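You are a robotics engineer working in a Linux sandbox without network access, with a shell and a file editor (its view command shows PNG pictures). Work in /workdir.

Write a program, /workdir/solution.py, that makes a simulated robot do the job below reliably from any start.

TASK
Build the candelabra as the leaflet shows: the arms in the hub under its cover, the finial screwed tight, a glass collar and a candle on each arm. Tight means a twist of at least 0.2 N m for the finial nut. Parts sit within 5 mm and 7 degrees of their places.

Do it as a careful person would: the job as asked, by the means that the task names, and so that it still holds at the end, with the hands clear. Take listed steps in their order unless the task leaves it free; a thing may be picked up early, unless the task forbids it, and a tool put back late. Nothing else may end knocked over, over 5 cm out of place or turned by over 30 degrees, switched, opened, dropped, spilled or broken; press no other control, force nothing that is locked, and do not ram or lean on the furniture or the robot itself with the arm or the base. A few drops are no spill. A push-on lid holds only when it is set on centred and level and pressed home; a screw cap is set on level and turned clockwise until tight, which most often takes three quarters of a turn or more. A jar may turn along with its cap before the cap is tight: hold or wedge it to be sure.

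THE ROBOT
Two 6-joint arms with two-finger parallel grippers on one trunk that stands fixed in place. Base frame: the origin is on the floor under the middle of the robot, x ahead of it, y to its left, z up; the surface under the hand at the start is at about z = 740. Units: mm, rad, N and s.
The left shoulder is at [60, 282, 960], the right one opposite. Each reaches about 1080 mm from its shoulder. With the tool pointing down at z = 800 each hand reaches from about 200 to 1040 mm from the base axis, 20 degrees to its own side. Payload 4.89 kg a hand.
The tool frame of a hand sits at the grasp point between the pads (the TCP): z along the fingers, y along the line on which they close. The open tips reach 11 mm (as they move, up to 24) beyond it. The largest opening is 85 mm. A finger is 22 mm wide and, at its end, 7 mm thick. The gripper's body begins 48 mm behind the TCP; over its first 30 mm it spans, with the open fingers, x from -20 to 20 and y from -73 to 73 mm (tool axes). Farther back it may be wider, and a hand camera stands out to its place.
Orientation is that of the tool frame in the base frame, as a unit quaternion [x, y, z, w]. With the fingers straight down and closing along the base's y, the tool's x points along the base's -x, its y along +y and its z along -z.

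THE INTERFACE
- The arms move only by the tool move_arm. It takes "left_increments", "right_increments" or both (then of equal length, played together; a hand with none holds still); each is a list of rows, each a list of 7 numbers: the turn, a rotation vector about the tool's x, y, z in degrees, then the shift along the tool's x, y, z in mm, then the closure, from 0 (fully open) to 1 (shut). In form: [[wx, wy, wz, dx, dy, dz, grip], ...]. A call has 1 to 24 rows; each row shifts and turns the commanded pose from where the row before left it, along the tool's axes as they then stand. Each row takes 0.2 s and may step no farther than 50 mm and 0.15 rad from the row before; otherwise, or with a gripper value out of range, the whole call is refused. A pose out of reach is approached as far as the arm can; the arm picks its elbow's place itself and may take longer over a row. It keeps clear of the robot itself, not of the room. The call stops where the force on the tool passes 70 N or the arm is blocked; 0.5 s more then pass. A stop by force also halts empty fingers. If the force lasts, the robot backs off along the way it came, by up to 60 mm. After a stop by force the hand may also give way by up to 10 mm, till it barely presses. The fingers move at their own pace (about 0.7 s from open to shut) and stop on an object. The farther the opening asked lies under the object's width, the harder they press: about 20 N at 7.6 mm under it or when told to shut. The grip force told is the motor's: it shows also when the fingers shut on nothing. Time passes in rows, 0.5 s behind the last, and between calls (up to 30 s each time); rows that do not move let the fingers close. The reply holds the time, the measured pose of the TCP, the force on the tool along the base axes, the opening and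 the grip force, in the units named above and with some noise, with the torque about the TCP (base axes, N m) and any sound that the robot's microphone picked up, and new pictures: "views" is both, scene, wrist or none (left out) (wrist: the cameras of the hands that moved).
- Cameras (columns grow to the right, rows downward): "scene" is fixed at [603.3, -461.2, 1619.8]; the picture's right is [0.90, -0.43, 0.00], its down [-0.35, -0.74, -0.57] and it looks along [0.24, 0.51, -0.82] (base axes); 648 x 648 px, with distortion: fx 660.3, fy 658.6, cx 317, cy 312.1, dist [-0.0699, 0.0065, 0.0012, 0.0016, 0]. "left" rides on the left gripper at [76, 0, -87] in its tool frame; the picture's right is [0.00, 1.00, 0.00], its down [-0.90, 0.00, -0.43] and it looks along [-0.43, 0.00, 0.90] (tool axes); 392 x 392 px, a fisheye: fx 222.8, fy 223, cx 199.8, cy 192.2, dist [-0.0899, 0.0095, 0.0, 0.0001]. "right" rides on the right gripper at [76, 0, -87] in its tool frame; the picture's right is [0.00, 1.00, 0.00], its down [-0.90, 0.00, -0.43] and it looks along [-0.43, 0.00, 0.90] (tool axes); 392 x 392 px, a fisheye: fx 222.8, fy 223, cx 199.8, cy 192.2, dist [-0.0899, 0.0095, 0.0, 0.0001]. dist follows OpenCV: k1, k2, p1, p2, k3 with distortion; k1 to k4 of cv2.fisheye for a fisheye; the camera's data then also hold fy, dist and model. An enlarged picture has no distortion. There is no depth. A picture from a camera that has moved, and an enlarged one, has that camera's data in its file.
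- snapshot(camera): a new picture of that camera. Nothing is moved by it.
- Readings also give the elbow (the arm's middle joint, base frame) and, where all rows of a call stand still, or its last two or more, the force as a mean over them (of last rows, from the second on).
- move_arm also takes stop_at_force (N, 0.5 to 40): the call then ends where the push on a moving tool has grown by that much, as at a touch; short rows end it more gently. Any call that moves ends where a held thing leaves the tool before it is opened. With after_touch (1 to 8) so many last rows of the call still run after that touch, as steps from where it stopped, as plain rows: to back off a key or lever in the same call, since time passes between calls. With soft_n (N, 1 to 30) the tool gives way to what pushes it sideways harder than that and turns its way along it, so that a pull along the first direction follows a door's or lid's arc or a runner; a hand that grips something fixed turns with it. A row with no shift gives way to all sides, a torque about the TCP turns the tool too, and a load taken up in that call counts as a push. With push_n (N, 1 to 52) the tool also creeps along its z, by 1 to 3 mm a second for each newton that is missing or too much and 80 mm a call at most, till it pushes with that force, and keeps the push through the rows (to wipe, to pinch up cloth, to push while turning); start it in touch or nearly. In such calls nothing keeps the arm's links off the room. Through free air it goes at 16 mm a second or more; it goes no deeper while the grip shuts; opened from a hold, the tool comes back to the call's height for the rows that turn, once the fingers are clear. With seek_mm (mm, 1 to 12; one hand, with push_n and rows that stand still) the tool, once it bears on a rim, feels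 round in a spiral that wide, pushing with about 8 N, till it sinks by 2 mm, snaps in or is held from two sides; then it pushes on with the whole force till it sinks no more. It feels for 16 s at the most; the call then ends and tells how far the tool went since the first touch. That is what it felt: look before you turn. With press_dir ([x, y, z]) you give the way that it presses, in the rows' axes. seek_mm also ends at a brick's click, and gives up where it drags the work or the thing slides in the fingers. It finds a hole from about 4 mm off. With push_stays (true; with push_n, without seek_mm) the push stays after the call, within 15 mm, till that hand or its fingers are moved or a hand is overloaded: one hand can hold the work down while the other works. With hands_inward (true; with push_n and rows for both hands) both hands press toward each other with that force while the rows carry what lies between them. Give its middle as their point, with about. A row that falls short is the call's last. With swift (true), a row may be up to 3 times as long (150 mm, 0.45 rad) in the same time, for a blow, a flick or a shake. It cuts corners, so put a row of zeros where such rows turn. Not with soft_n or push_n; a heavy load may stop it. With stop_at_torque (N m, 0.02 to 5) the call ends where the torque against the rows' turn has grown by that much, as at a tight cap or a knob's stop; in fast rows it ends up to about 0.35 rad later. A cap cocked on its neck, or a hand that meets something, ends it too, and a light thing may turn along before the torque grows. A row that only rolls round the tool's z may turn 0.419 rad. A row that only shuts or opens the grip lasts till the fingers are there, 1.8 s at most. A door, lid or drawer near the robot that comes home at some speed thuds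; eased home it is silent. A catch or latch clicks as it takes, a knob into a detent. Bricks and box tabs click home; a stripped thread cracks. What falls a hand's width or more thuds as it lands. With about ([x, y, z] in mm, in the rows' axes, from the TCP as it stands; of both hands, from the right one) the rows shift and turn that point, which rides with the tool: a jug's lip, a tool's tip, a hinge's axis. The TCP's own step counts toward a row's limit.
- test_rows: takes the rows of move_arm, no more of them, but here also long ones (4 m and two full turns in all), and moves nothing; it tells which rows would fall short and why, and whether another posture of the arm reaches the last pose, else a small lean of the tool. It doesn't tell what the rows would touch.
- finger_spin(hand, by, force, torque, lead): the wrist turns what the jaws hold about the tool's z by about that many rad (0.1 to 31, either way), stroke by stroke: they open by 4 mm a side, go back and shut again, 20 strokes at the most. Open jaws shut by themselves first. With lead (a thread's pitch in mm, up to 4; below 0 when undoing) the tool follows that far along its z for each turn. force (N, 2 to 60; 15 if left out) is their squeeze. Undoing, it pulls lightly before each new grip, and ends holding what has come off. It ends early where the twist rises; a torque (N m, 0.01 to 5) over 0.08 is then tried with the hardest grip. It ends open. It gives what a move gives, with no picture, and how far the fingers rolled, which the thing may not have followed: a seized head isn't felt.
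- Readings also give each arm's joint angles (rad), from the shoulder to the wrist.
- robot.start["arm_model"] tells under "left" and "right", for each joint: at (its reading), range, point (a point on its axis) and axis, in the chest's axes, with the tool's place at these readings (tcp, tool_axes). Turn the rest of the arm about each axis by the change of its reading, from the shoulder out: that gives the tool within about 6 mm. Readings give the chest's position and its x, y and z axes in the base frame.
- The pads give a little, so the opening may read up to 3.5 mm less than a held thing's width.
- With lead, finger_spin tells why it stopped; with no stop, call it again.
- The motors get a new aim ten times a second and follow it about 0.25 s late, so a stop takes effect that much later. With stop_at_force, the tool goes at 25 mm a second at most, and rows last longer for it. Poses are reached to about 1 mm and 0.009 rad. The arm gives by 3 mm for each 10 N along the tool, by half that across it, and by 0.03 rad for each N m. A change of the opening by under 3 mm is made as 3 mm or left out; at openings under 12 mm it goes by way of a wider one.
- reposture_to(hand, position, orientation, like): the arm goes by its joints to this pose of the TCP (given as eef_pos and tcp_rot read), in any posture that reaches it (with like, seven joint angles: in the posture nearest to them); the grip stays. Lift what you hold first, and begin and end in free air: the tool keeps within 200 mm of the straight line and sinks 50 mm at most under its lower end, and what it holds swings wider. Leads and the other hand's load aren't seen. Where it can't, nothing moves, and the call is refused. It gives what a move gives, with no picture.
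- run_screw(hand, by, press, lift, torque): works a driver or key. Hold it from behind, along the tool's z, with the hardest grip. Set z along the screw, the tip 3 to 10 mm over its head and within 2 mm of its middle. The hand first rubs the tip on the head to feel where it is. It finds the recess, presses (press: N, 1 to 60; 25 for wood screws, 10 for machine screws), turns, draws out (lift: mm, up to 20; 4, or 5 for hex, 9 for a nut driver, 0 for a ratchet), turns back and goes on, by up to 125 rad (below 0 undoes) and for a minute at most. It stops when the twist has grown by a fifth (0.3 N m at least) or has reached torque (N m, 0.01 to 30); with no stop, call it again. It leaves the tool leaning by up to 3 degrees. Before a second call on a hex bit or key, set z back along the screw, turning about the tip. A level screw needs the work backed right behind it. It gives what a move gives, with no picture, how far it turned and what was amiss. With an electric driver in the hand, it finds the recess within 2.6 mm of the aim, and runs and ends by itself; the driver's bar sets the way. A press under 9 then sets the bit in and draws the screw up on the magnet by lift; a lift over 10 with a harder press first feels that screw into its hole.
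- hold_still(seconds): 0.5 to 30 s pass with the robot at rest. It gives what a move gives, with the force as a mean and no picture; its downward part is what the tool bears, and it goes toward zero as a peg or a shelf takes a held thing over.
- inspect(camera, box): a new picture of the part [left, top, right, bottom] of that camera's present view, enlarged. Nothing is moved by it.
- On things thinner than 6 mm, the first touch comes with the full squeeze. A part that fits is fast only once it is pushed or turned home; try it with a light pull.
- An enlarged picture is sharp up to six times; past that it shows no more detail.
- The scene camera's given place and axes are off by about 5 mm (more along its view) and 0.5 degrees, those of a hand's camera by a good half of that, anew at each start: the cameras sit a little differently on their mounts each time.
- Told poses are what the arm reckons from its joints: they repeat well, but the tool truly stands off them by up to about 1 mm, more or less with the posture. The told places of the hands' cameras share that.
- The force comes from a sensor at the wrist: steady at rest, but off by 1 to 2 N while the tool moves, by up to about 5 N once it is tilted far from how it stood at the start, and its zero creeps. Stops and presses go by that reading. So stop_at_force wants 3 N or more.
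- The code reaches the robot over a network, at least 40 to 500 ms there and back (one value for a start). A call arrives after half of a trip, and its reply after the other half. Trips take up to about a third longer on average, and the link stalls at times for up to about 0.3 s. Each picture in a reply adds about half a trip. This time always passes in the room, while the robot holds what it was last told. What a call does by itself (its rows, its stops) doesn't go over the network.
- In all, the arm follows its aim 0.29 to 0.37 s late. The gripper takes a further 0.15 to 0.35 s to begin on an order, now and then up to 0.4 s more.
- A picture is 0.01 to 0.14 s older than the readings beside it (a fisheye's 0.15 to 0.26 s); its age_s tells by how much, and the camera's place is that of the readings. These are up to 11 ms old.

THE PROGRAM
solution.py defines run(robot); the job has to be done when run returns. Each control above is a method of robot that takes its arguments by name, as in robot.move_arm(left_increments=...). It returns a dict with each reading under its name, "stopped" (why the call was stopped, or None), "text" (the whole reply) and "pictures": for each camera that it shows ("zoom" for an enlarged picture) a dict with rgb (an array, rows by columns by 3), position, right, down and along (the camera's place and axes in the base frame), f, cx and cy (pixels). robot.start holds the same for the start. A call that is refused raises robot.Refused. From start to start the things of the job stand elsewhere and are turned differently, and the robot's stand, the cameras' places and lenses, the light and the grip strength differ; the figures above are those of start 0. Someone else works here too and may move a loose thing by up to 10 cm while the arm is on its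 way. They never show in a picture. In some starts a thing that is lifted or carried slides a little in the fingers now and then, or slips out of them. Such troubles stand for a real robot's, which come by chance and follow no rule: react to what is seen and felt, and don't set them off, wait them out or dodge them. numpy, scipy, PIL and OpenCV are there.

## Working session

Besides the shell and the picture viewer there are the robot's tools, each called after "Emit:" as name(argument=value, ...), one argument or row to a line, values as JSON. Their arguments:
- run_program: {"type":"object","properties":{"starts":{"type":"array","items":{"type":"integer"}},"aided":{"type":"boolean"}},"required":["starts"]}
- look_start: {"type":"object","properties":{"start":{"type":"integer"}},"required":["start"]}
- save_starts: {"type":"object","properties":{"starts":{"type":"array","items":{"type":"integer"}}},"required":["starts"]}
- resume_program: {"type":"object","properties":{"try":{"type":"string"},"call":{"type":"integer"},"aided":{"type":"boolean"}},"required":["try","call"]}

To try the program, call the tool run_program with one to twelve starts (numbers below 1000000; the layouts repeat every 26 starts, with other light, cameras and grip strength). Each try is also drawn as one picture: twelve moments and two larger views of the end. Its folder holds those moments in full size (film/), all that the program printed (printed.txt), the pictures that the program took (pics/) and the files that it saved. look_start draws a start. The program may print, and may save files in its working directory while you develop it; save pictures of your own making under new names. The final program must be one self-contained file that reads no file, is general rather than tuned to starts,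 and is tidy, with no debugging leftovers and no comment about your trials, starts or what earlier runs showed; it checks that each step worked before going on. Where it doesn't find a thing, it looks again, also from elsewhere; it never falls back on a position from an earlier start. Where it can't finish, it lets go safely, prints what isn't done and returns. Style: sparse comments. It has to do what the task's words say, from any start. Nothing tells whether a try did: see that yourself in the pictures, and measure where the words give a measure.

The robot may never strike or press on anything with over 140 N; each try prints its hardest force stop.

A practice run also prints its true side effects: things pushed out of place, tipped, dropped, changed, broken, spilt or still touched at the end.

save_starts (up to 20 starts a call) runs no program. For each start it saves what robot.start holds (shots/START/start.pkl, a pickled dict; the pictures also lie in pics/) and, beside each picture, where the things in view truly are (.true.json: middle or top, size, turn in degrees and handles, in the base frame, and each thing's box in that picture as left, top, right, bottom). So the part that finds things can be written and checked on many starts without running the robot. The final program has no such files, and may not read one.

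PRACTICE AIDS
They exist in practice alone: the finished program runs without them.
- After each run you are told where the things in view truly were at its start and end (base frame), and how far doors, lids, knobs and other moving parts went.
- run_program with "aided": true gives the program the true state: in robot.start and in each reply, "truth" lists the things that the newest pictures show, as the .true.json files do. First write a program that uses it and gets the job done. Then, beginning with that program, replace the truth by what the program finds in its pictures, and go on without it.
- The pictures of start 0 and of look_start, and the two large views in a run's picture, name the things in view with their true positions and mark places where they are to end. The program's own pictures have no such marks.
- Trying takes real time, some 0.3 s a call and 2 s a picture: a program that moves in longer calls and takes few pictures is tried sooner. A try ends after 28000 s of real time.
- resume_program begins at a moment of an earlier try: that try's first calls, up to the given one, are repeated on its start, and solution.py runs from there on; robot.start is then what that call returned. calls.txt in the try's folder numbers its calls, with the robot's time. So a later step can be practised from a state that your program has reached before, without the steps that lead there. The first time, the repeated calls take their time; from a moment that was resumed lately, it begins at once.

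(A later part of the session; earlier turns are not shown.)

```bash
cd /workdir && awk '$1>=326' runs/020_start2/trace.txt | sed -E 's/(left|right) joints allow.*//' | cut -c1-250 | head -24; tail -5 runs/020_start2/calls.txt | cut -c1-300; awk '$1>58' runs/021_start1/log.txt | cut -c1-150 | grep -v "aligned\|CHECKPOINT\|examined\|recheck\|gripped"
```

```text
326 t=694.1 move_arm {'right_increments': 3} [684.1, -251.5, 781.5] [0.9, 1.1, -0.4] [-0.08, 0.01, -0.24] 52.7  
327 t=696.7 move_arm {'right_increments': 8, 'stop_at_force': 6} [695.6, -266.1, 770.9] [1.1, 0.9, 0.2] [0.0, 0.08, -0.24] 52.7  
328 t=699.1 move_arm {'right_increments': 1} [695.8, -266.9, 770.9] [1.0, 0.8, -0.5] [-0.06, 0.02, -0.21] 26.9  
329 t=700.8 move_arm {'right_increments': 4, 'stop_at_force': 22} [695.5, -266.5, 790.8] [1.4, 0.8, -1.1] [-0.06, 0.03, -0.28] 26.9  
330 t=710.3 move_arm {'right_increments': 16} [650.6, -22.5, 788.6] [0.3, 0.1, -1.0] [0.02, -0.06, -0.1] 26.9  
331 t=712.5 move_arm {'right_increments': 6, 'stop_at_force': 4} [650.9, -22.8, 768.7] [-0.2, 0.2, -0.6] [0.01, -0.05, -0.08] 26.9  
332 t=715.5 move_arm {'right_increments': 12, 'stop_at_force': 3} [651.0, -22.7, 763.0] [0.1, 0.2, 0.3] [0.02, -0.02, -0.1] 26.9 stopped in row 11 (right hand): the force on the tool changed by as much as was asked; the commanded pose now lies on the
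333 t=717.3 move_arm {'right_increments': 1} [651.0, -22.7, 763.0] [0.2, 0.3, 0.1] [0.01, 0.0, -0.13] 44.9  
334 t=719.1 move_arm {'right_increments': 4} [590.0, 1.8, 799.4] [0.4, 0.0, -0.7] [0.01, -0.08, -0.1] 44.9  
335 t=721.6 move_arm {'right_increments': 7, 'stop_at_force': 22} [566.5, 11.9, 814.0] [0.7, 0.2, -0.7] [0.0, -0.07, -0.14] 44.9  
336 t=723.3 move_arm {'right_increments': 1} [566.5, 11.9, 814.1] [0.5, 0.3, -0.5] [-0.01, -0.07, -0.16] 84.7  
337 t=725.5 move_arm {'right_increments': 14} [430.5, 16.7, 785.5] [0.3, 0.2, -0.4] [0.02, -0.04, -0.13] 84.7  right hand out of reach, approached as far as the arm can: row 4 (row 4: the arm would meet the robot's body; short by 36.0 mm and 0.0 rad)
338 t=727.3 hold_still {'seconds': 1.0}   
339 t=728.5 move_arm {'right_increments': 9} [430.7, 16.7, 786.7] [0.1, 0.5, -0.3] [0.0, -0.05, -0.15] 84.7  right hand out of reach, approached as far as the arm can: row 1 (row 1: the arm would meet the robot's body; short by 42.0 mm and 0.0 rad) |
340 t=730.3 hold_still {'seconds': 1.0}   
341 t=731.5 move_arm {'right_increments': 9} [430.8, 16.7, 786.6] [0.5, 0.2, -0.5] [0.02, -0.05, -0.14] 84.7  right hand out of reach, approached as far as the arm can: row 1 (row 1: the arm would meet the robot's body; short by 43.0 mm and 0.0 rad) 
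342 t=733.4 hold_still {'seconds': 1.0}   
343 t=734.6 move_arm {'right_increments': 9} [430.8, 16.7, 786.6] [0.3, 0.1, 0.0] [0.03, -0.01, -0.12] 84.7  right hand out of reach, approached as far as the arm can: row 1 (row 1: the arm would meet the robot's body; short by 43.0 mm and 0.0 rad) |
344 t=736.5 hold_still {'seconds': 1.0}   
345 t=737.6 move_arm {'right_increments': 9} [430.8, 16.7, 786.6] [0.1, 0.2, -0.1] [0.02, -0.03, -0.12] 84.7  right hand out of reach, approached as far as the arm can: row 1 (row 1: the arm would meet the robot's body; short by 43.0 mm and 0.0 rad) 
346 t=739.5 hold_still {'seconds': 1.0}   
347 t=740.8 move_arm {'right_increments': 9} [430.8, 16.7, 786.6] [0.3, 0.1, -0.1] [0.04, -0.03, -0.11] 84.7  right hand out of reach, approached as far as the arm can: row 1 (row 1: the arm would meet the robot's body; short by 43.0 mm and 0.0 rad) 
348 t=742.6 hold_still {'seconds': 1.0}   
349 t=743.8 move_arm {'right_increments': 9} [430.8, 16.7, 786.6] [0.2, 0.4, -0.3] [0.0, -0.05, -0.14] 84.7  right hand out of reach, approached as far as the arm can: row 1 (row 1: the arm would meet the robot's body; short by 43.0 mm and 0.0 rad) |
346 739.5 s hold_still
347 740.8 s move_arm
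348 742.6 s hold_still
349 743.8 s move_arm
350 745.7 s hold_still
  60   140s    truth finial at [832.25 -63.07 761.40] err [0.25 0.93 0.40] tilt 90.07 90 yaw -37.21 -126.00
  67   147s work [884.94 90.11 820.75] [0.00 0.00 -0.05] 0.45
  67   147s take foot left (8, 0.17, (12, 345)) 34 15.00 15.00
  75   155s put down foot [686.00 70.00 740.00]
  78   159s down [685.52 69.66 740.97] [-1.40 -0.70 -8.10]
  87   167s work [685.02 69.28 820.71] [-0.00 0.00 0.01] 0.47
  93   173s bore 0.68 0.93 19.84
  93   173s    truth bead at [653.29 579.01 762.26] err [0.29 -0.99 -0.74] tilt 0.02 0 yaw -0.00 -90.00
  93   173s take bead left (51, 0.60, (7, 330)) 77 29.98 30.00
 101   181s set on bead left [685.00 69.28 779.71] 69 29.84
 104   186s load bead True 0.44 0.51 [-0.37 -0.04 -0.29]
 105   187s tracked foot True [-0.12 -0.19 0.07] [-0.00 -0.00 0.00] 0.49
 108   197s lowered 0.57 [-0.20 -0.50 1.50] [0.07 0.02 0.10]
 112   200s confirm bead [-0.09 0.11 0.12] [0.14 0.34 -0.00] 0.52
 112   200s    truth bead at [684.89 69.08 802.78] err [-0.11 -0.92 -0.22] tilt 0.01 0 yaw -59.99 -150.00
 119   207s    truth hub at [650.21 284.62 765.92] err [0.21 -0.38 0.92] tilt 10.61 11 yaw 19.28 -71.00
 119   207s take hub left (58, 0.00, (8, 0)) 84 10.61 0.00
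 126   216s set on hub left [684.88 69.09 825.78] 76 0.32
 129   221s load hub True 0.53 0.54 [0.10 -0.20 0.07]
 130   222s tracked foot True [-0.48 0.27 0.14] [0.00 0.00 -0.00] 0.52
 132   227s lowered 43.89 [0.90 -0.50 -2.30] [-0.07 -0.03 -0.02]
 133   230s lowered 33.39 [1.50 0.80 -2.90] [-0.10 0.04 -0.01]
 134   236s lowered 0.89 [0.00 0.70 1.10] [-0.05 -0.01 0.04]
 138   240s confirm hub [-0.06 -0.16 0.88] [-0.04 0.07 0.06] 0.53
 138   240s    truth hub at [684.41 69.36 846.42] err [-0.59 -0.64 -0.58] tilt 0.01 0 yaw 0.01 -90.00
 145   251s    truth arm at [795.06 453.03 783.84] err [-0.94 -0.97 -0.16] tilt 0.55 0 yaw -90.11 -90.00
 145   252s take arm left (11.50, 0.00, 10) 37.50 0.55 0.00
 153   264s set on arm left [703.51 69.36 855.61] 29.50 0.22
 156   269s load arm True 0.35 0.35 [-0.01 -0.39 0.00]
 157   270s tracked hub False [0.26 -0.09 0.19] [-0.00 -0.01 0.06] 0.57
 162   278s tracked hub True [0.16 0.13 0.66] [-0.01 -0.03 0.01] 0.46
 162   278s tracked hub True [0.00 0.00 0.01] [0.01 -0.03 0.04] 0.48
 162   278s measured arm 0.34 [0.90 0.23 -0.37] [-0.09 -0.09 0.10]
 162   278s    truth arm at [749.23 69.35 893.73] err [0.23 -0.65 0.73] tilt 0.22 1 yaw -0.26 0.00
 164   285s lowered 0.48 [-0.20 0.50 0.40] [-0.08 0.07 0.02]
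 168   288s confirm arm [0.97 -0.19 0.44] [-0.29 1.71 0.15] 0.41
 168   288s    truth arm at [750.35 69.68 861.38] err [-1.65 -1.32 2.38] tilt 1.94 3 yaw 0.21 0.00
 176   299s    truth arm at [913.14 305.51 777.63] err [0.14 -1.49 0.63] tilt 5.76 6 yaw 84.46 84.00
 176   299s take arm left (11.50, 0.00, 9) 37.50 2.27 8.00
 184   310s set on arm left [674.99 86.02 856.28] 29.50 7.86
 187   315s load arm True 0.36 0.30 [0.05 -0.69 -0.02]
 188   316s tracked hub False [0.68 -0.77 0.06] [-0.02 0.02 0.99] 0.43
 193   324s tracked hub True [1.01 -0.08 0.48] [0.01 0.09 -0.25] 0.41
 193   324s tracked hub True [-0.03 -0.00 0.00] [0.01 0.09 0.14] 0.45
 193   325s measured arm 0.31 [-0.59 0.46 -0.03] [0.03 -0.76 -0.03]
 193   325s    truth arm at [651.83 126.05 894.34] err [-0.17 -0.95 1.34] tilt 0.82 0 yaw 120.26 121.00
 195   331s lowered 0.32 [0.30 -0.20 0.90] [-0.03 0.02 0.02]
 199   335s confirm arm [-0.23 0.27 0.04] [-0.77 -1.52 0.43] 0.29
 199   335s    truth arm at [652.42 126.23 861.86] err [0.42 -0.77 1.86] tilt 1.94 3 yaw 120.39 120.00
 207   347s    truth arm at [668.93 445.99 756.03] err [-0.07 -1.01 0.03] tilt 85.57 85 yaw -125.45 -126.00
 207   349s take arm left (25, 1.10, 1093) 51 16.44 75.00
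 215   368s hand over left [703.94 -122.59 868.39] (11.50, 0.00, 10)
 222   390s measured arm 0.25 [-1.90 1.25 -0.75] [0.57 -0.18 -2.28]
 222   390s    truth arm at [719.48 -79.13 882.08] err [0.48 -1.13 2.08] tilt 29.92 31 yaw 74.32 73.00
 228   404s set on arm right [676.00 52.86 856.78] 29.50 0.23
 232   414s load arm True 0.18 0.22 [-0.04 -0.20 -0.01]
 233   415s tracked hub False [-0.01 0.79 0.00] [-0.03 0.01 0.38] 0.37
 239   425s tracked hub True [-0.40 0.68 -0.19] [-0.05 0.02 4.31] 0.36
 239   425s tracked hub True [-0.01 0.00 0.04] [-0.05 0.03 -0.61] 0.39
 239   425s measured arm 0.31 [-1.23 -0.15 1.45] [-0.08 -2.09 0.11]
 239   425s    truth arm at [651.44 11.92 893.05] err [-0.56 -1.08 1.05] tilt 2.32 3 yaw -120.46 -120.00
 241   429s lowered 25.72 [0.00 0.00 1.20] [0.03 0.00 0.01]
 242   435s lowered -0.03 [-0.20 0.10 1.80] [-0.01 -0.02 0.01]
 246   439s confirm arm [-0.49 0.16 -0.00] [-0.14 0.20 -1.13] 0.33
 246   439s    truth arm at [655.15 11.56 861.82] err [0.15 -0.44 0.82] tilt 1.84 1 yaw -117.49 -118.00
 254   448s    truth cover at [731.84 -266.34 759.29] err [-0.16 -0.34 0.29] tilt 3.35 0 yaw -0.06 47.00
 254   449s take cover right (54, 0.60, (1.50, 0)) 80 3.35 0.00
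 263   462s set on cover right [684.41 69.36 866.92] 72 0.12
 266   467s load cover True 0.46 0.53 [-0.16 -0.26 -0.12]
 267   468s tracked foot True [0.73 1.38 0.07] [0.00 -0.00 0.00] 0.29
 269   474s lowered 0.79 [-0.30 0.40 1.30] [-0.08 -0.01 0.00]
 273   479s confirm cover [-0.05 0.22 0.34] [-2.07 -0.19 -0.01] 0.56
 273   479s    truth cover at [685.14 70.74 877.98] err [-0.86 -0.26 -0.02] tilt 0.01 0 yaw 30.01 78.00
 280   488s    truth finial at [834.43 -64.72 761.47] err [0.43 0.28 0.47] tilt 90.69 90 yaw -36.40 -37.00
 280   507s take finial right (27, 0.60, (3, 330)) 53 60.69 30.00
 284   521s TROUBLE the finial is not where it was
 292   530s    truth finial at [835.26 -76.13 758.43] err [0.26 -0.13 0.43] tilt 112.54 113 yaw -43.59 -77.00
 292   543s take finial right (27, 0.00, (6, 105)) 53 7.96 105.00
 300   563s hand over right [710.96 144.22 949.49] (27, 0.00, (6, 0))
 307   585s measured finial 0.51 [-0.28 0.74 -0.31] [-0.22 -0.66 0.82]
 307   585s    truth finial at [721.56 159.73 960.33] err [-0.44 -0.27 -0.67] tilt 60.34 60 yaw 149.25 -174.00
 313   598s set on finial left [685.14 70.74 888.98] 45 0.17
 316   603s load finial True 0.42 0.42 [-0.33 -0.03 -0.27]
 317   604s tracked foot True [-0.47 -0.93 0.07] [-0.01 -0.00 0.00] 0.45
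 319   609s lowered 7.47 [0.20 0.30 0.60] [-0.03 0.01 0.00]
 323   613s confirm finial [0.05 -0.04 -0.62] [0.01 -0.04 0.00] 0.45
 323   613s    truth finial at [684.67 69.83 918.05] err [-0.33 -0.17 0.05] tilt 0.01 0 yaw 105.01 162.00
 326   616s tracked foot True [0.13 -0.20 -0.09] [0.00 0.01 -0.00] 0.45
 329   738s spin 3.94 None [684.90 69.70 919.80] 41.00
 331   812s spin 0.78 None [684.80 69.10 917.00] 40.70
 333   886s spin -0.77 the twist at the wrist rose to the torque asked for [685.60 69.50 916.60] 40.70
 337   890s confirm finial [0.48 -0.39 0.05] [-0.13 -0.19 -0.00] 0.41
 337   890s    truth finial at [684.81 69.62 909.96] err [-0.19 -0.38 -0.04] tilt 0.01 0 yaw 105.01 135.00
 344   897s work [684.60 68.92 820.79] [0.00 0.01 -2.15] 0.35
 344   898s tracked arm True [0.13 -0.30 -0.09] [-0.07 0.11 -0.17] 0.32
 344   898s    truth arm at [751.32 71.18 861.20] err [-0.68 -0.82 0.20] tilt 2.31 1 yaw 1.47 1.00
 344   898s tracked arm True [-0.00 0.30 -0.08] [0.03 -0.15 -0.10] 0.36
 344   898s    truth arm at [650.73 125.86 861.44] err [-0.27 -1.14 0.44] tilt 2.04 1 yaw 121.83 121.00
 344   898s tracked arm True [0.35 -0.98 -0.12] [0.04 -0.15 0.91] 0.36
 344   898s    truth arm at [653.55 11.28 861.59] err [-1.45 -1.72 0.59] tilt 1.93 1 yaw -118.73 -119.00
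 352   907s    truth collar at [808.81 -243.57 758.09] err [-0.19 -0.57 0.09] tilt 0.03 0 yaw -0.01 -91.00
 352   908s take collar right (58, 0.00, (8, 345)) 84 15.02 15.00
 359   917s set on collar right [784.94 72.06 864.00] 76 13.72
 362   922s load collar True 0.57 0.58 [-0.44 -0.48 -0.31]
 363   923s tracked arm True [0.33 1.42 0.06] [-0.02 -0.03 0.35] 0.37
 365   929s lowered 0.19 [0.00 0.30 1.70] [0.03 -0.03 0.00]
 369   932s confirm collar [0.46 -0.10 -0.68] [0.43 -0.84 -0.00] 0.60
 369   932s    truth collar at [785.67 73.72 874.07] err [-0.33 1.72 0.07] tilt 2.28 2 yaw -28.20 -118.00
 376   938s    truth collar at [819.07 -142.66 758.01] err [0.07 0.34 0.01] tilt 0.03 0 yaw 0.01 47.00
 376   939s take collar right (58, 0.00, (8, 0)) 84 0.03 0.00
 383   946s set on collar right [633.00 154.44 864.39] 76 1.86
 386   951s load collar True 0.63 0.63 [-0.30 0.00 -0.22]
 387   952s tracked arm True [1.64 0.96 0.06] [0.03 0.01 -0.23] 0.39
 389   958s lowered -0.32 [0.20 0.00 1.50] [0.06 0.01 0.00]
 393   962s confirm collar [-0.46 -0.41 1.36] [0.04 -7.79 0.24] 0.33
 393   962s    truth collar at [634.59 155.78 874.45] err [0.59 -0.22 0.45] tilt 2.02 2 yaw 31.60 79.00
 400   970s    truth collar at [964.43 -272.65 750.01] err [0.43 0.35 0.01] tilt 0.04 0 yaw -0.01 -117.00
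 400   970s take collar right (58, 0.00, (8, 345)) 84 14.99 15.00
 408   980s set on collar right [637.38 -18.20 864.61] 76 16.72
 411   985s load collar True 0.60 0.62 [-0.39 -0.44 -0.28]
 412   986s tracked arm True [1.41 1.63 0.06] [-0.01 0.02 -0.04] 0.32
 414   993s lowered -0.41 [-0.50 -0.10 1.10] [0.02 -0.09 -0.02]
 418   998s confirm collar [-0.62 0.18 -0.83] [-0.11 -0.28 -0.01] 0.51
 418   998s    truth collar at [638.62 -16.86 874.68] err [1.62 0.14 0.68] tilt 1.91 1 yaw 16.21 -101.00
 437  1018s found candle [789.89 499.60 793.92] 0.12
 446  1029s found candle [796.40 447.50 792.00] 0.11
 452  1037s found candle [710.01 480.71 753.17] 0.09
 461  1049s found candle [822.12 497.99 756.08] 0.08
 470  1060s    truth candle at [787.76 512.82 745.62] err [-105.24 600.82 -49.38] tilt 89.78 6 yaw -90.24 -87.00
 487  1095s    truth candle at [894.41 -159.94 795.79] err [0.41 0.06 0.79] tilt 0.00 0 yaw 0.01 -90.00
 487  1095s take candle right (18, 0.00, (12, 345)) 44 15.00 15.00
 495  1103s set on candle right [785.47 73.70 869.28] 36 13.28
 498  1106s load candle True 0.36 0.40 [-0.38 0.11 -0.20]
 499  1107s tracked arm False [-0.17 -0.51 0.02] [0.01 -0.00 -0.17] 0.36
 504  1113s tracked arm True [-1.10 -0.68 0.08] [0.42 -0.02 -0.84] 0.34
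 504  1114s tracked arm True [-0.03 -0.13 0.03] [-0.14 -0.04 0.43] 0.40
 504  1114s measured candle 0.35 [1.54 0.78 0.64] [0.41 0.30 -0.11]
 504  1114s    truth candle at [786.81 74.06 944.43] err [-1.19 0.06 0.43] tilt 2.15 2 yaw -28.31 -119.00
 506  1119s lowered 0.59 [-0.10 0.00 1.90] [0.00 -0.03 -0.01]
 510  1122s confirm candle [0.32 -0.18 0.21] [-1.01 0.86 0.06] 0.32
 510  1122s    truth candle at [786.17 72.55 916.38] err [-0.83 -0.45 -0.62] tilt 2.21 2 yaw -28.60 -119.00
 518  1130s    truth candle at [893.83 -235.13 795.44] err [-0.17 -0.13 0.44] tilt 0.01 0 yaw -89.94 -90.00
 518  1130s take candle right (18, 0.14, (12, 0)) 44 0.01 0.00
 526  1139s set on candle right [634.66 155.62 869.66] 36 2.44
 529  1143s load candle True 0.24 0.24 [-0.27 -1.00 -0.18]
 530  1144s tracked arm False [-0.56 -0.38 -0.00] [-0.01 -0.00 0.09] 0.41
 535  1151s tracked arm True [-0.93 -0.77 0.15] [0.03 0.20 -0.48] 0.30
 535  1151s tracked arm True [0.07 -0.14 -0.07] [-0.31 0.20 0.36] 0.34
 535  1151s measured candle 0.43 [-0.87 -0.06 0.33] [-0.19 -0.14 0.00]
 535  1151s    truth candle at [633.89 157.69 944.97] err [0.89 -0.31 -0.03] tilt 2.16 2 yaw -58.21 -59.00
 537  1158s lowered 0.38 [0.20 0.80 2.50] [-0.02 0.02 -0.01]
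 541  1161s confirm candle [-0.25 -0.20 0.16] [0.50 -0.18 0.01] 0.20
 541  1161s    truth candle at [633.45 156.44 916.69] err [1.45 -0.56 -0.31] tilt 2.12 2 yaw -58.51 -59.00
 561  1186s found candle [895.06 -71.89 798.77] 0.25
 569  1197s    truth candle at [893.87 -87.79 796.08] err [-0.13 0.21 1.08] tilt 5.22 5 yaw -0.14 -87.00
 569  1197s take candle right (18, 0.00, (12, 345)) 44 14.71 15.00
 578  1208s set on candle right [638.69 -16.72 869.88] 36 14.15
 581  1212s load candle False 0.32 0.41 [-0.50 0.98 -0.27]
 585  1218s tracked arm True [-0.59 -0.12 0.03] [-0.11 -0.21 -0.43] 0.37
 585  1218s tracked arm True [-0.01 0.02 0.01] [0.01 -0.01 0.03] 0.37
 586  1220s measured candle 0.42 [-0.36 0.84 -0.21] [0.90 -0.50 -0.23]
 586  1220s    truth candle at [637.20 -20.74 1010.07] err [0.20 -0.74 1.07] tilt 0.44 1 yaw -13.74 -101.00
 591  1225s tracked arm True [-0.28 0.17 0.15] [-0.27 -0.26 0.80] 0.39
 591  1225s tracked arm True [0.00 0.02 0.02] [0.03 -0.01 -0.00] 0.39
 591  1226s measured candle 0.50 [0.66 0.12 0.11] [0.24 -0.81 -0.06]
 591  1226s    truth candle at [636.12 -18.27 945.42] err [0.12 -0.27 0.42] tilt 1.54 2 yaw -13.70 -101.00
 593  1231s lowered 0.45 [0.70 0.40 1.30] [-0.01 0.07 -0.02]
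 597  1234s confirm candle [0.43 0.29 0.18] [0.30 1.14 0.03] 0.30
 597  1234s    truth candle at [636.82 -17.81 917.10] err [-1.18 0.19 0.10] tilt 1.95 1 yaw -13.38 -100.00
 605  1242s review candle [0.10 -1.11 0.83] 0.30
 605  1242s review candle [-2.72 -0.52 0.67] 0.40
 605  1242s review candle [0.41 0.19 0.55] 0.39
 605  1242s review collar [0.56 -1.55 -0.52] 0.40
 605  1242s review collar [-1.57 -0.51 -0.69] 0.42
 605  1242s review collar [-1.49 -2.41 -0.54] 0.41
```

```bash
cd /workdir; wc -l dev/*.py; ls runs | tail -8
```

```text
   145 dev/a_geom.py
   194 dev/b_shapes.py
    49 dev/base.py
    10 dev/build.py
   203 dev/c_parts.py
   193 dev/d_vision.py
   237 dev/e_search.py
     6 dev/ed.py
    52 dev/env.py
    13 dev/exp1.py
    23 dev/exp2.py
    41 dev/exp3.py
    24 dev/exp4.py
    23 dev/exp5.py
    18 dev/exp6.py
    17 dev/exp7.py
   238 dev/f_rig.py
    60 dev/fake.py
   239 dev/g_look.py
   166 dev/h_plan.py
   401 dev/i_job.py
    15 dev/load.py
    12 dev/mont.py
    10 dev/off.py
    40 dev/old_parts.py
    22 dev/rect.py
    19 dev/tools.py
    96 dev/z_debug.py
  2566 total
015_start0
016_start0
017_start0
018_start0
019_start1
019_start2
020_start2
021_start1
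```

```bash
cd /workdir/dev; cat a_geom.py c_parts.py
```

```text
import collections
import contextlib
import copy
import functools
import itertools

import numpy as np
import cv2
from scipy import ndimage
from scipy.interpolate import CubicSpline
from scipy.spatial.transform import Rotation

HANDS = ('left', 'right')
EX, EY, EZ = np.eye(3)
DOWN = np.diag([-1.0, 1.0, -1.0])
TABLE = 740.0
BOARD = 748.0


# ---------------------------------------------------------------- geometry

def norm(v):
    return np.linalg.norm(v, axis=-1)


def unit(v):
    v = np.asarray(v, float)
    return v / np.maximum(norm(v), 1e-9)[..., None]


def rot(axis, degrees):
    v = np.radians(np.asarray(degrees, float))[..., None] * np.asarray(axis, float)
    return Rotation.from_rotvec(v.reshape(-1, 3)).as_matrix().reshape(v.shape[:-1] + (3, 3))


def pose(R=np.eye(3), p=(0, 0, 0)):
    R, p = np.asarray(R, float), np.asarray(p, float)
    T = np.zeros(np.broadcast_shapes(R.shape[:-2], p.shape[:-1]) + (4, 4))
    T[..., :3, :3], T[..., :3, 3], T[..., 3, 3] = R, p, 1
    return T


def inv(T):
    Rt = np.swapaxes(T[..., :3, :3], -1, -2)
    return pose(Rt, -(Rt @ T[..., :3, 3:])[..., 0])


def apply(T, P):
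    P = np.asarray(P, float)
    if P.ndim == 1:
        return T[..., :3, :3] @ P + T[..., :3, 3]
    return P @ np.swapaxes(T[..., :3, :3], -1, -2) + T[..., None, :3, 3]


def moved(T, d):
    return pose(T[..., :3, :3], T[..., :3, 3] + d)


def turned(T, v, about):
    R = Rotation.from_rotvec(v).as_matrix()
    return pose(R, about - R @ about) @ T


def turn_between(A, B):
    return Rotation.from_matrix(B[:3, :3] @ A[:3, :3].T).as_rotvec()


def swing(a, b):
    c = np.cross(a, b)
    return unit(c) * np.arctan2(norm(c), np.dot(a, b))


def angle(a, b):
    return np.degrees(np.arccos(np.clip(np.sum(unit(a) * unit(b), -1), -1, 1)))


def heading(v):
    return np.degrees(np.arctan2(v[..., 1], v[..., 0]))


def level(degrees):
    return rot(EZ, degrees) @ EX


def line(A, B, step=40.0, turn=0.14):
    v, d = turn_between(A, B), B[:3, 3] - A[:3, 3]
    n = max(1, int(np.ceil(max(norm(d) / step, norm(v) / turn))))
    s = np.arange(1, n + 1)[:, None] / n
    return pose(Rotation.from_rotvec(s * v).as_matrix() @ A[:3, :3], A[:3, 3] + s * d)


def lattice(*axes):
    return np.stack(np.meshgrid(*axes, indexing='ij'), -1).reshape(-1, len(axes)).astype(float)


class Chain:
    """Kinematics of one arm, in the elbow-up posture that it starts in."""
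    UPPER, FORE, ASIDE, WRIST, TOOL = 425.0, 392.0, 135.0, 100.0, 242.0

    def __init__(self, hand, start):
        model = start['arm_model'][hand]
        self.side = 1 if hand == 'left' else -1
        self.base = np.add(start['chest position'], model['point'][0])
        self.limits = np.degrees(np.delete(model['range'], 2, 0))

    def forward(self, q):
        s = self.side
        q1, q2, q3, q4, q5, q6 = np.moveaxis(q, -1, 0)
        plane = rot(EZ, -s * q1)
        elbow = self.UPPER * rot(EY, q2) @ EZ
        wrist = elbow + self.FORE * rot(EY, q2 + q3) @ EZ
        pitch = rot(EY, q2 + q3 - q4)
        knuckle = wrist - s * self.ASIDE * EY
        links = np.stack([elbow, wrist, knuckle, knuckle + self.WRIST * pitch @ EX], -2)
        links = links @ np.swapaxes(plane, -1, -2) + self.base
        R = plane @ pitch @ rot(EX, s * (q5 - 90)) @ rot(EZ, s * q6) @ DOWN
        return pose(R, links[..., 3, :] + self.TOOL * R[..., 2]), links

    def balls(self, q):
        T, links = self.forward(q)
        joints = np.concatenate([links, apply(T, (0, 0, -225))[..., None, :]], -2)
        stations = [0, 0.3, 0.5, 0.68, 0.85, 1, 1.5, 2, 2.5, 3, 4]
        return np.array([np.interp(stations, range(5), row) for row in np.eye(5)]).T @ joints

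    def inverse(self, T):
        """Joint angles in degrees, and the slack: under 0 the pose is out of reach, from 1 on it is easy."""
        s, R = self.side, T[..., :3, :3]
        w = T[..., :3, 3] - self.TOOL * R[..., 2] - self.base
        r = np.sqrt(np.maximum(w[..., 0] ** 2 + w[..., 1] ** 2 - self.ASIDE ** 2, 1))
        yaw = heading(w) + np.degrees(np.arctan2(s * self.ASIDE, r))
        R = rot(EZ, -yaw) @ R
        bend = np.degrees(np.arcsin(np.clip(R[..., 1, 2], -1, 1)))
        pitch = np.degrees(np.arctan2(-R[..., 0, 2], -R[..., 2, 2]))
        roll = heading((rot(EX, -bend) @ rot(EY, -pitch) @ R @ DOWN)[..., 0])
        x = r - self.WRIST * np.cos(np.radians(pitch))
        z = w[..., 2] + self.WRIST * np.sin(np.radians(pitch))
        span = np.hypot(x, z)
        fold = np.arccos(np.clip((span ** 2 - self.UPPER ** 2 - self.FORE ** 2) / (2 * self.UPPER * self.FORE), -1, 1))
        lift = np.arctan2(x, z) - np.arctan2(self.FORE * np.sin(fold), self.UPPER + self.FORE * np.cos(fold))
        lift, fold = np.degrees(lift), np.degrees(fold)
        q = np.stack([-s * yaw, lift, fold, lift + fold - pitch, 90 + s * bend, s * roll], -1)
        room = np.minimum(q - self.limits[:, 0], self.limits[:, 1] - q).min(-1)
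        slack = np.min([(self.UPPER + self.FORE - 10 - span) / 50, (span - 300) / 50, (room - 4) / 20,
                        (68 - np.abs(bend)) / 25, (110 - np.abs(pitch)) / 10], 0)
        return q, slack


# ---------------------------------------------------------------- the kit

SEAT, BEAD_HEIGHT, HUB_TOP, HUB_HEIGHT, COVER_HEIGHT, ROD_TOP = 40.0, 46.0, 29.7, 41.0, 22.0, 162.0
SOCKET_RADIUS, PEG, CUP, PAN, CUP_FLOOR, CUP_RIM = 19.1, 25.5, 80.0, 10.8, 16.0, 38.8


def opening_of(x, y, z):
    return np.array([(-1, -1, 0), (1, -1, 0), (1, 1, 0), (-1, 1, 0)]) * [5.25, 4.25, 0] + [x, y, z]


def attitudes(tilts, turns):
    return np.array([rot(EZ, turn) @ rot(EX, tilt) for tilt in tilts for turn in turns])


def around(step):
    return np.arange(0, 360, step)


def attitudes_all(step):
    tilts = np.arange(0, 181, step)
    counts = np.maximum(np.round(360 / step * np.sin(np.radians(tilts))), 1)
    return np.concatenate([rot(EZ, around(360 / count)) @ rot(EX, tilt) for tilt, count in zip(tilts, counts)])


def make_kit():
    flat, tipped = attitudes([0], [0]), attitudes([14], around(60))
    over = np.r_[attitudes([180], [0]), attitudes([166], around(60))]
    foot = Shape('foot', 3.0).lathe([(0, 0), (60, 0), (60, 5.8), (48, 10.5, 0), (36, 15.5, 0), (19.9, 21.6, 1), (8.5, 27, 0),
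                                     (14, SEAT - 1, 0), (14, SEAT), (4, SEAT, 0.5), (4, ROD_TOP - 1, 0.5),
                                     (3.2, ROD_TOP, 1.5), (0, ROD_TOP)]).finish(rests=flat, zones=('z', 15, 45))
    belly = [(25.9 * np.cos(a), 23 + 25.9 * np.sin(a), 0) for a in np.linspace(-1.093, 1.093, 9)]
    bead = Shape('bead').lathe([(4.5, 1.5, 2), (6.1, 0, 2), *belly, (4.5, BEAD_HEIGHT, 2), (4.5, 1.5)])
    bead.finish(zones=('r', 8), rests=attitudes_all(18))
    hub = Shape('hub').lathe([(4.5, 1.5), (6.1, 0), (27.5, 0, 0.5), (29, 1.5, 0.5), (29, HUB_TOP), (10, HUB_TOP, 0.5),
                              (10, HUB_HEIGHT), (4.5, HUB_HEIGHT), (4.5, 1.5)])
    for turn in around(120):
        hub.prism(opening_of(SOCKET_RADIUS, 0, HUB_TOP) @ rot(EZ, turn).T, 0, weight=2.0, hole=True)
    spins = rot(EZ, np.arange(0, 120, 15))
    hub.finish(zones=('r', 11, 26), usual=(0, 28), rests=np.r_[(np.r_[flat, tipped][:, None] @ spins).reshape(-1, 3, 3), attitudes([90], around(15)),
                           attitudes([158], around(30)), over])
    knots = [(9, 5), (18, 4.85), (28, 0.5), (38, -10.2), (50, -19), (64, -21), (73, -17), (81, 0)]
    arm = Shape('arm').box((-5, -4, -PEG), (5, 4, 0)).box((-5, -5.75, 0), (10.4, 5.75, 10.45))
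    arm.tube(CubicSpline(np.arange(8), knots)(np.linspace(0, 7, 80)), 3.85)
    arm.lathe([(0, -0.4), (4.5, -0.4, 0.5), (18, 7.75, 0.7), (18, PAN), (12.5, PAN, 0.5), (12.5, CUP_RIM), (10.9, CUP_RIM),
               (9.6, CUP_RIM - 1.2, 0.5), (9.6, CUP_FLOOR, 0.3), (0, CUP_FLOOR)], (CUP, 0, 0))
    arm.finish(zones=('x', 12, 61), usual=(0, 115), rests=attitudes([0, 25, -25, 52, -52, 70, -70, 86, -86, 102, -102, 140, -140, 180], around(6)))
    cover = Shape('cover').lathe([(4.6, 1.5), (6.2, 0), (27, 0), (27.3, 5), (26.2, 11), (22.3, 16.5, 0), (18.3, 20.5, 0),
                                  (11, COVER_HEIGHT, 0), (4.6, COVER_HEIGHT, 2), (4.6, 1.5)])
    cover.finish(zones=('r', 8), usual=(0, 28), rests=np.r_[flat, tipped, over, attitudes([35, 90, 145], around(20))])
    collar = Shape('collar').lathe([(13.45, 1.5), (15, 0), (19, 0, 0), (24.4, 3, 0), (28.1, 8, 0), (29, 14, 0), (27.2, 20),
                                    (13.45, 20), (13.45, 1.5)])
    collar.finish(zones=('r', 16), usual=(0, 28), rests=np.r_[flat, tipped, over, attitudes([35, 90, 145], around(20))])
    finial = Shape('finial', 1.5).lathe([(0, 12), (3.8, 12, 0.3), (3.8, 1), (5.4, 0), (10.8, 0, 0), (13.8, 2.25), (13.8, 15.4),
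                                         (5.15, 21.3, 0.7), (8.05, 28.5), (1.6, 42), (0, 42)])
    finial.finish(zones=('z', 8, 20), usual=(55, 130), rests=np.r_[flat, tipped, attitudes([72, 90, 112], around(10))])
    candle = Shape('candle').lathe([(0, 0), (8, 0), (9, 1), (9.3, 75.7), (7.1, 87.85, 0), (2.1, 94), (0, 94)])
    candle.finish(zones=('z', 40, 74), usual=(0, 10), rests=np.r_[flat, attitudes([70, 90, 108], around(6))])

    facing = attitudes([0], np.arange(-120, -59, 2))
    rack = Shape('rack', 4.0).box((-120, -125, 0), (120, 125, 8))
    for y in (-80, 0, 80):
        rack.box((-47, y - 8, 8), (-31, y + 8, 13), 0.5).box((-108.5, y - 9, 8), (-87.5, y + 9, 29), 0.5).socket((-98, y, 29), 19, 1.0)
    rack.lathe([(0, 8), (4, 8), (4, 18), (2.5, 19), (0, 19)], (76, -67, 0)).finish(rests=facing, zones=('z', 8.5))
    tray = Shape('tray', 4.0).box((-120, -125, 0), (120, 125, 8))
    for x in (-75, 0, 75):
        tray.lathe([(11, 8), (17.5, 8), (17.5, 24), (11, 24), (11, 8)], (x, 85, 0))
    tray.finish(rests=facing, zones=('z', 8.5))
    slope = unit([0, -260, 151])
    sheet = np.array([(-210, 0, 5), (210, 0, 5), (210, 151, 265), (-210, 151, 265)], float)
    leaflet = Shape('leaflet', 8.0).prism(sheet, 0, slope)
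    leaflet.skins.append(np.linspace(resample(sheet[[0, 3]], 8), resample(sheet[[1, 2]], 8), 53).reshape(-1, 3))
    leaflet.solids.append(lambda P: np.maximum(box_distance(P, (0, 96, 132), (210, 97, 133)), (P - sheet[0]) @ slope))
    leaflet.finish(zones=('x', -209, 209), rests=attitudes([0], np.arange(-106, -73, 1.0)))
    leaflet.reach += 30
    return {s.name: s for s in (foot, bead, hub, arm, cover, collar, finial, candle, rack, tray, leaflet)}


# ---------------------------------------------------------------- the hand

MOUNT = pose(np.array([(0, 1, 0), unit([-0.9028, 0, -0.43]), unit([-0.43, 0, 0.9028])]).T, (76, 0, -87))


def fingertip(opening):
    return np.sqrt(57.15 ** 2 - (opening / 2 - 4.5) ** 2) - 32.2


def pad_shape(opening):
    tip, corner, half, length = fingertip(opening) - 0.5, 4.3, 11.2, 37.5
    a = np.linspace(0, np.pi / 2, 4)
    end = np.c_[half - corner + corner * np.cos(a), tip - corner + corner * np.sin(a)]
    outline = np.r_[[(half, tip - length)], end, end[::-1] * [-1, 1], [(-half, tip - length)]]
    shape = Shape('pads', 1.5)
    for side in (1, -1):
        y = side * (opening / 2 + 0.4)
        face = np.insert(outline, 1, y, 1)
        shape.prism(face[::side], 6.4, -side * EY)
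        shape.crease(resample([(half, y + side * 1.3, tip - length), (half, y + side * 1.3, tip - corner)], 1.5), EZ, EX, EX, 1.0)
        shape.skins.append(face)
        shape.solids.append(lambda P, c=(0, y + side * 3.2, tip - length / 2 - 1): box_distance(P, c, (half, 3.2, length / 2 - 1)))
    return shape.finish()


class Gripper:
    """The hand at one opening, as boxes in the tool frame; each skin point has the room that it wants."""
    name = 'hand'

    def __init__(self, opening):
        w, tip = opening / 2, fingertip(opening)
        boxes = []

        def bar(a, b, wide, thick, room):
            a, b = np.array(a, float), np.array(b, float)
            along = unit(b - a)
            side = EX if abs(along[0]) < 0.5 else EY
            boxes.append((pose(np.c_[side, np.cross(along, side), along], (a + b) / 2), (wide / 2, thick / 2, norm(b - a) / 2), room))

        crank = np.radians(-4 + 44 * (1 - opening / 85))
        for s in (1, -1):
            elbow = (0, s * (31 + 33 * np.cos(crank)), -90 + 33 * np.sin(crank))
            bar((0, s * (w + 3.4), tip - 37.5), (0, s * (w + 3.4), tip), 22, 6.8, 0)
            bar((0, s * (w + 10), tip - 42), (0, s * (w + 10), tip - 6.5), 22, 6.5, 0)
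            bar((0, s * (w + 8), tip - 40), (0, s * 13, -90), 36, 12, 2)
            bar((0, s * (w + 6), tip - 45), (0, s * (w + 33), tip - 51), 26, 13, 2)
            bar((0, s * (w + 26), tip - 48), elbow, 24, 14, 3)
            bar((0, s * 30, -88), elbow, 24, 16, 3)
        bar((0, 0, -48), (0, 0, -66), 32, 50, 1.5)
        bar((0, 0, -66), (0, 0, -100), 36, 82, 2)
        bar((0, 0, -95), (0, 0, -185), 72, 72, 4)
        bar((-44, 0, -82), (-44, 0, -129), 28, 92, 4)
        bar((90.5, 0, -117), (78, 0, -90.5), 30, 30, 4)
        bar((30, 0, -127), (80, 0, -108), 16, 12, 4)
        self.frames = np.array([b[0] for b in boxes])
        self.into, self.halves = inv(self.frames), np.array([b[1] for b in boxes])
        skins, rooms = [], []
        for frame, half, room in boxes:
            P = lattice(*[resample([[-h], [h]], (3.5, 7, 7, 9, 12)[int(room)])[:, 0] for h in half])
            skins.append(apply(frame, P[box_distance(P, 0, np.array(half)) > -0.01]))
            rooms.append(np.full(len(skins[-1]), float(room)))
        skin, room = np.concatenate(skins), np.concatenate(rooms)
        outside = self.distance(skin) > -1
        self.skin, self.room = skin[outside], room[outside]
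        self.middle, self.reach = np.array([0, 0, -80.0]), 135.0

    def distance(self, P):
        return box_distance(apply(self.into, P.reshape(-1, 3)), 0, self.halves[:, None]).min(0).reshape(P.shape[:-1])

    def covers(self, eye, P):
        start = apply(self.into, eye)[:, None]
        ray = apply(self.into, P) - start + 1e-9
        a, b = (-self.halves[:, None] - start) / ray, (self.halves[:, None] - start) / ray
        enter, leave = np.minimum(a, b).max(-1), np.maximum(a, b).min(-1)
        return ((enter < leave) & (enter > 0.1) & (enter < 0.992)).any(0)


@functools.lru_cache(None)
def gripper(opening):
    return Gripper(opening)


class Ball:
    name, middle, reach = 'limb', np.zeros(3), 60.0

    def distance(self, P):
        return norm(P) - self.reach

    def covers(self, eye, P):
        ray = unit(eye - P)
        along = -np.sum(P * ray, -1)
        return (along > 0) & (along < norm(eye - P)) & (norm(P + along[:, None] * ray) < self.reach)


Grasp = collections.namedtuple('Grasp', 'tool width cost kind')


def grasps_about(point, width, bites, cost=0.0, turns=around(15), leans=around(15)):
    """Tool poses that close across the part's axis at the point, with the fingertips a bite beyond it."""
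    found = []
    for (k, bite), lean in itertools.product(enumerate(bites), leans):
        for R in rot(EZ, turns) @ rot(EY, lean) @ DOWN:
            tool = pose(R, point + (bite - fingertip(width)) * R[:, 2])
            blind = (max(30 - angle(apply(tool, MOUNT[:3, 3]) - np.multiply(point, [1, 1, 0]), EZ), 0) / 13) ** 2
            found.append(Grasp(tool, width, cost + blind + 0.6 * k, (bite, lean)))
    return found


@functools.lru_cache(None)
def grasps(shape):
    if shape.name == 'arm':
        found = grasps_about((4, 0, 6.5), 11.5, (4.5, 3), 0, turns=[0, 180], leans=range(-40, 41, 8))
        found += grasps_about((CUP, 0, 27), 25, (9, 5), 0.5)
        found = [grasp._replace(kind=k) for k, grasp in enumerate(found)]
    else:
        height, width, bites = {
            'foot': (140, 8, (12,)), 'bead': (23, 51, (11, 7)), 'hub': (22, 58, (8, 4)), 'cover': (6, 54, (3.5, 1.5, -0.5)),
            'collar': (14, 58, (8, 4)), 'finial': (9, 27, (6, 3)), 'candle': (62, 18, (12, 6))}[shape.name]
        found = grasps_about((0, 0, height), width, bites)

    def fits(grasp):
        claw = gripper(round(grasp.width) + 3)
        return (shape.distance(apply(grasp.tool, claw.skin)) - claw.room).min() > 0
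    return [grasp for grasp in found if fits(grasp)]
```

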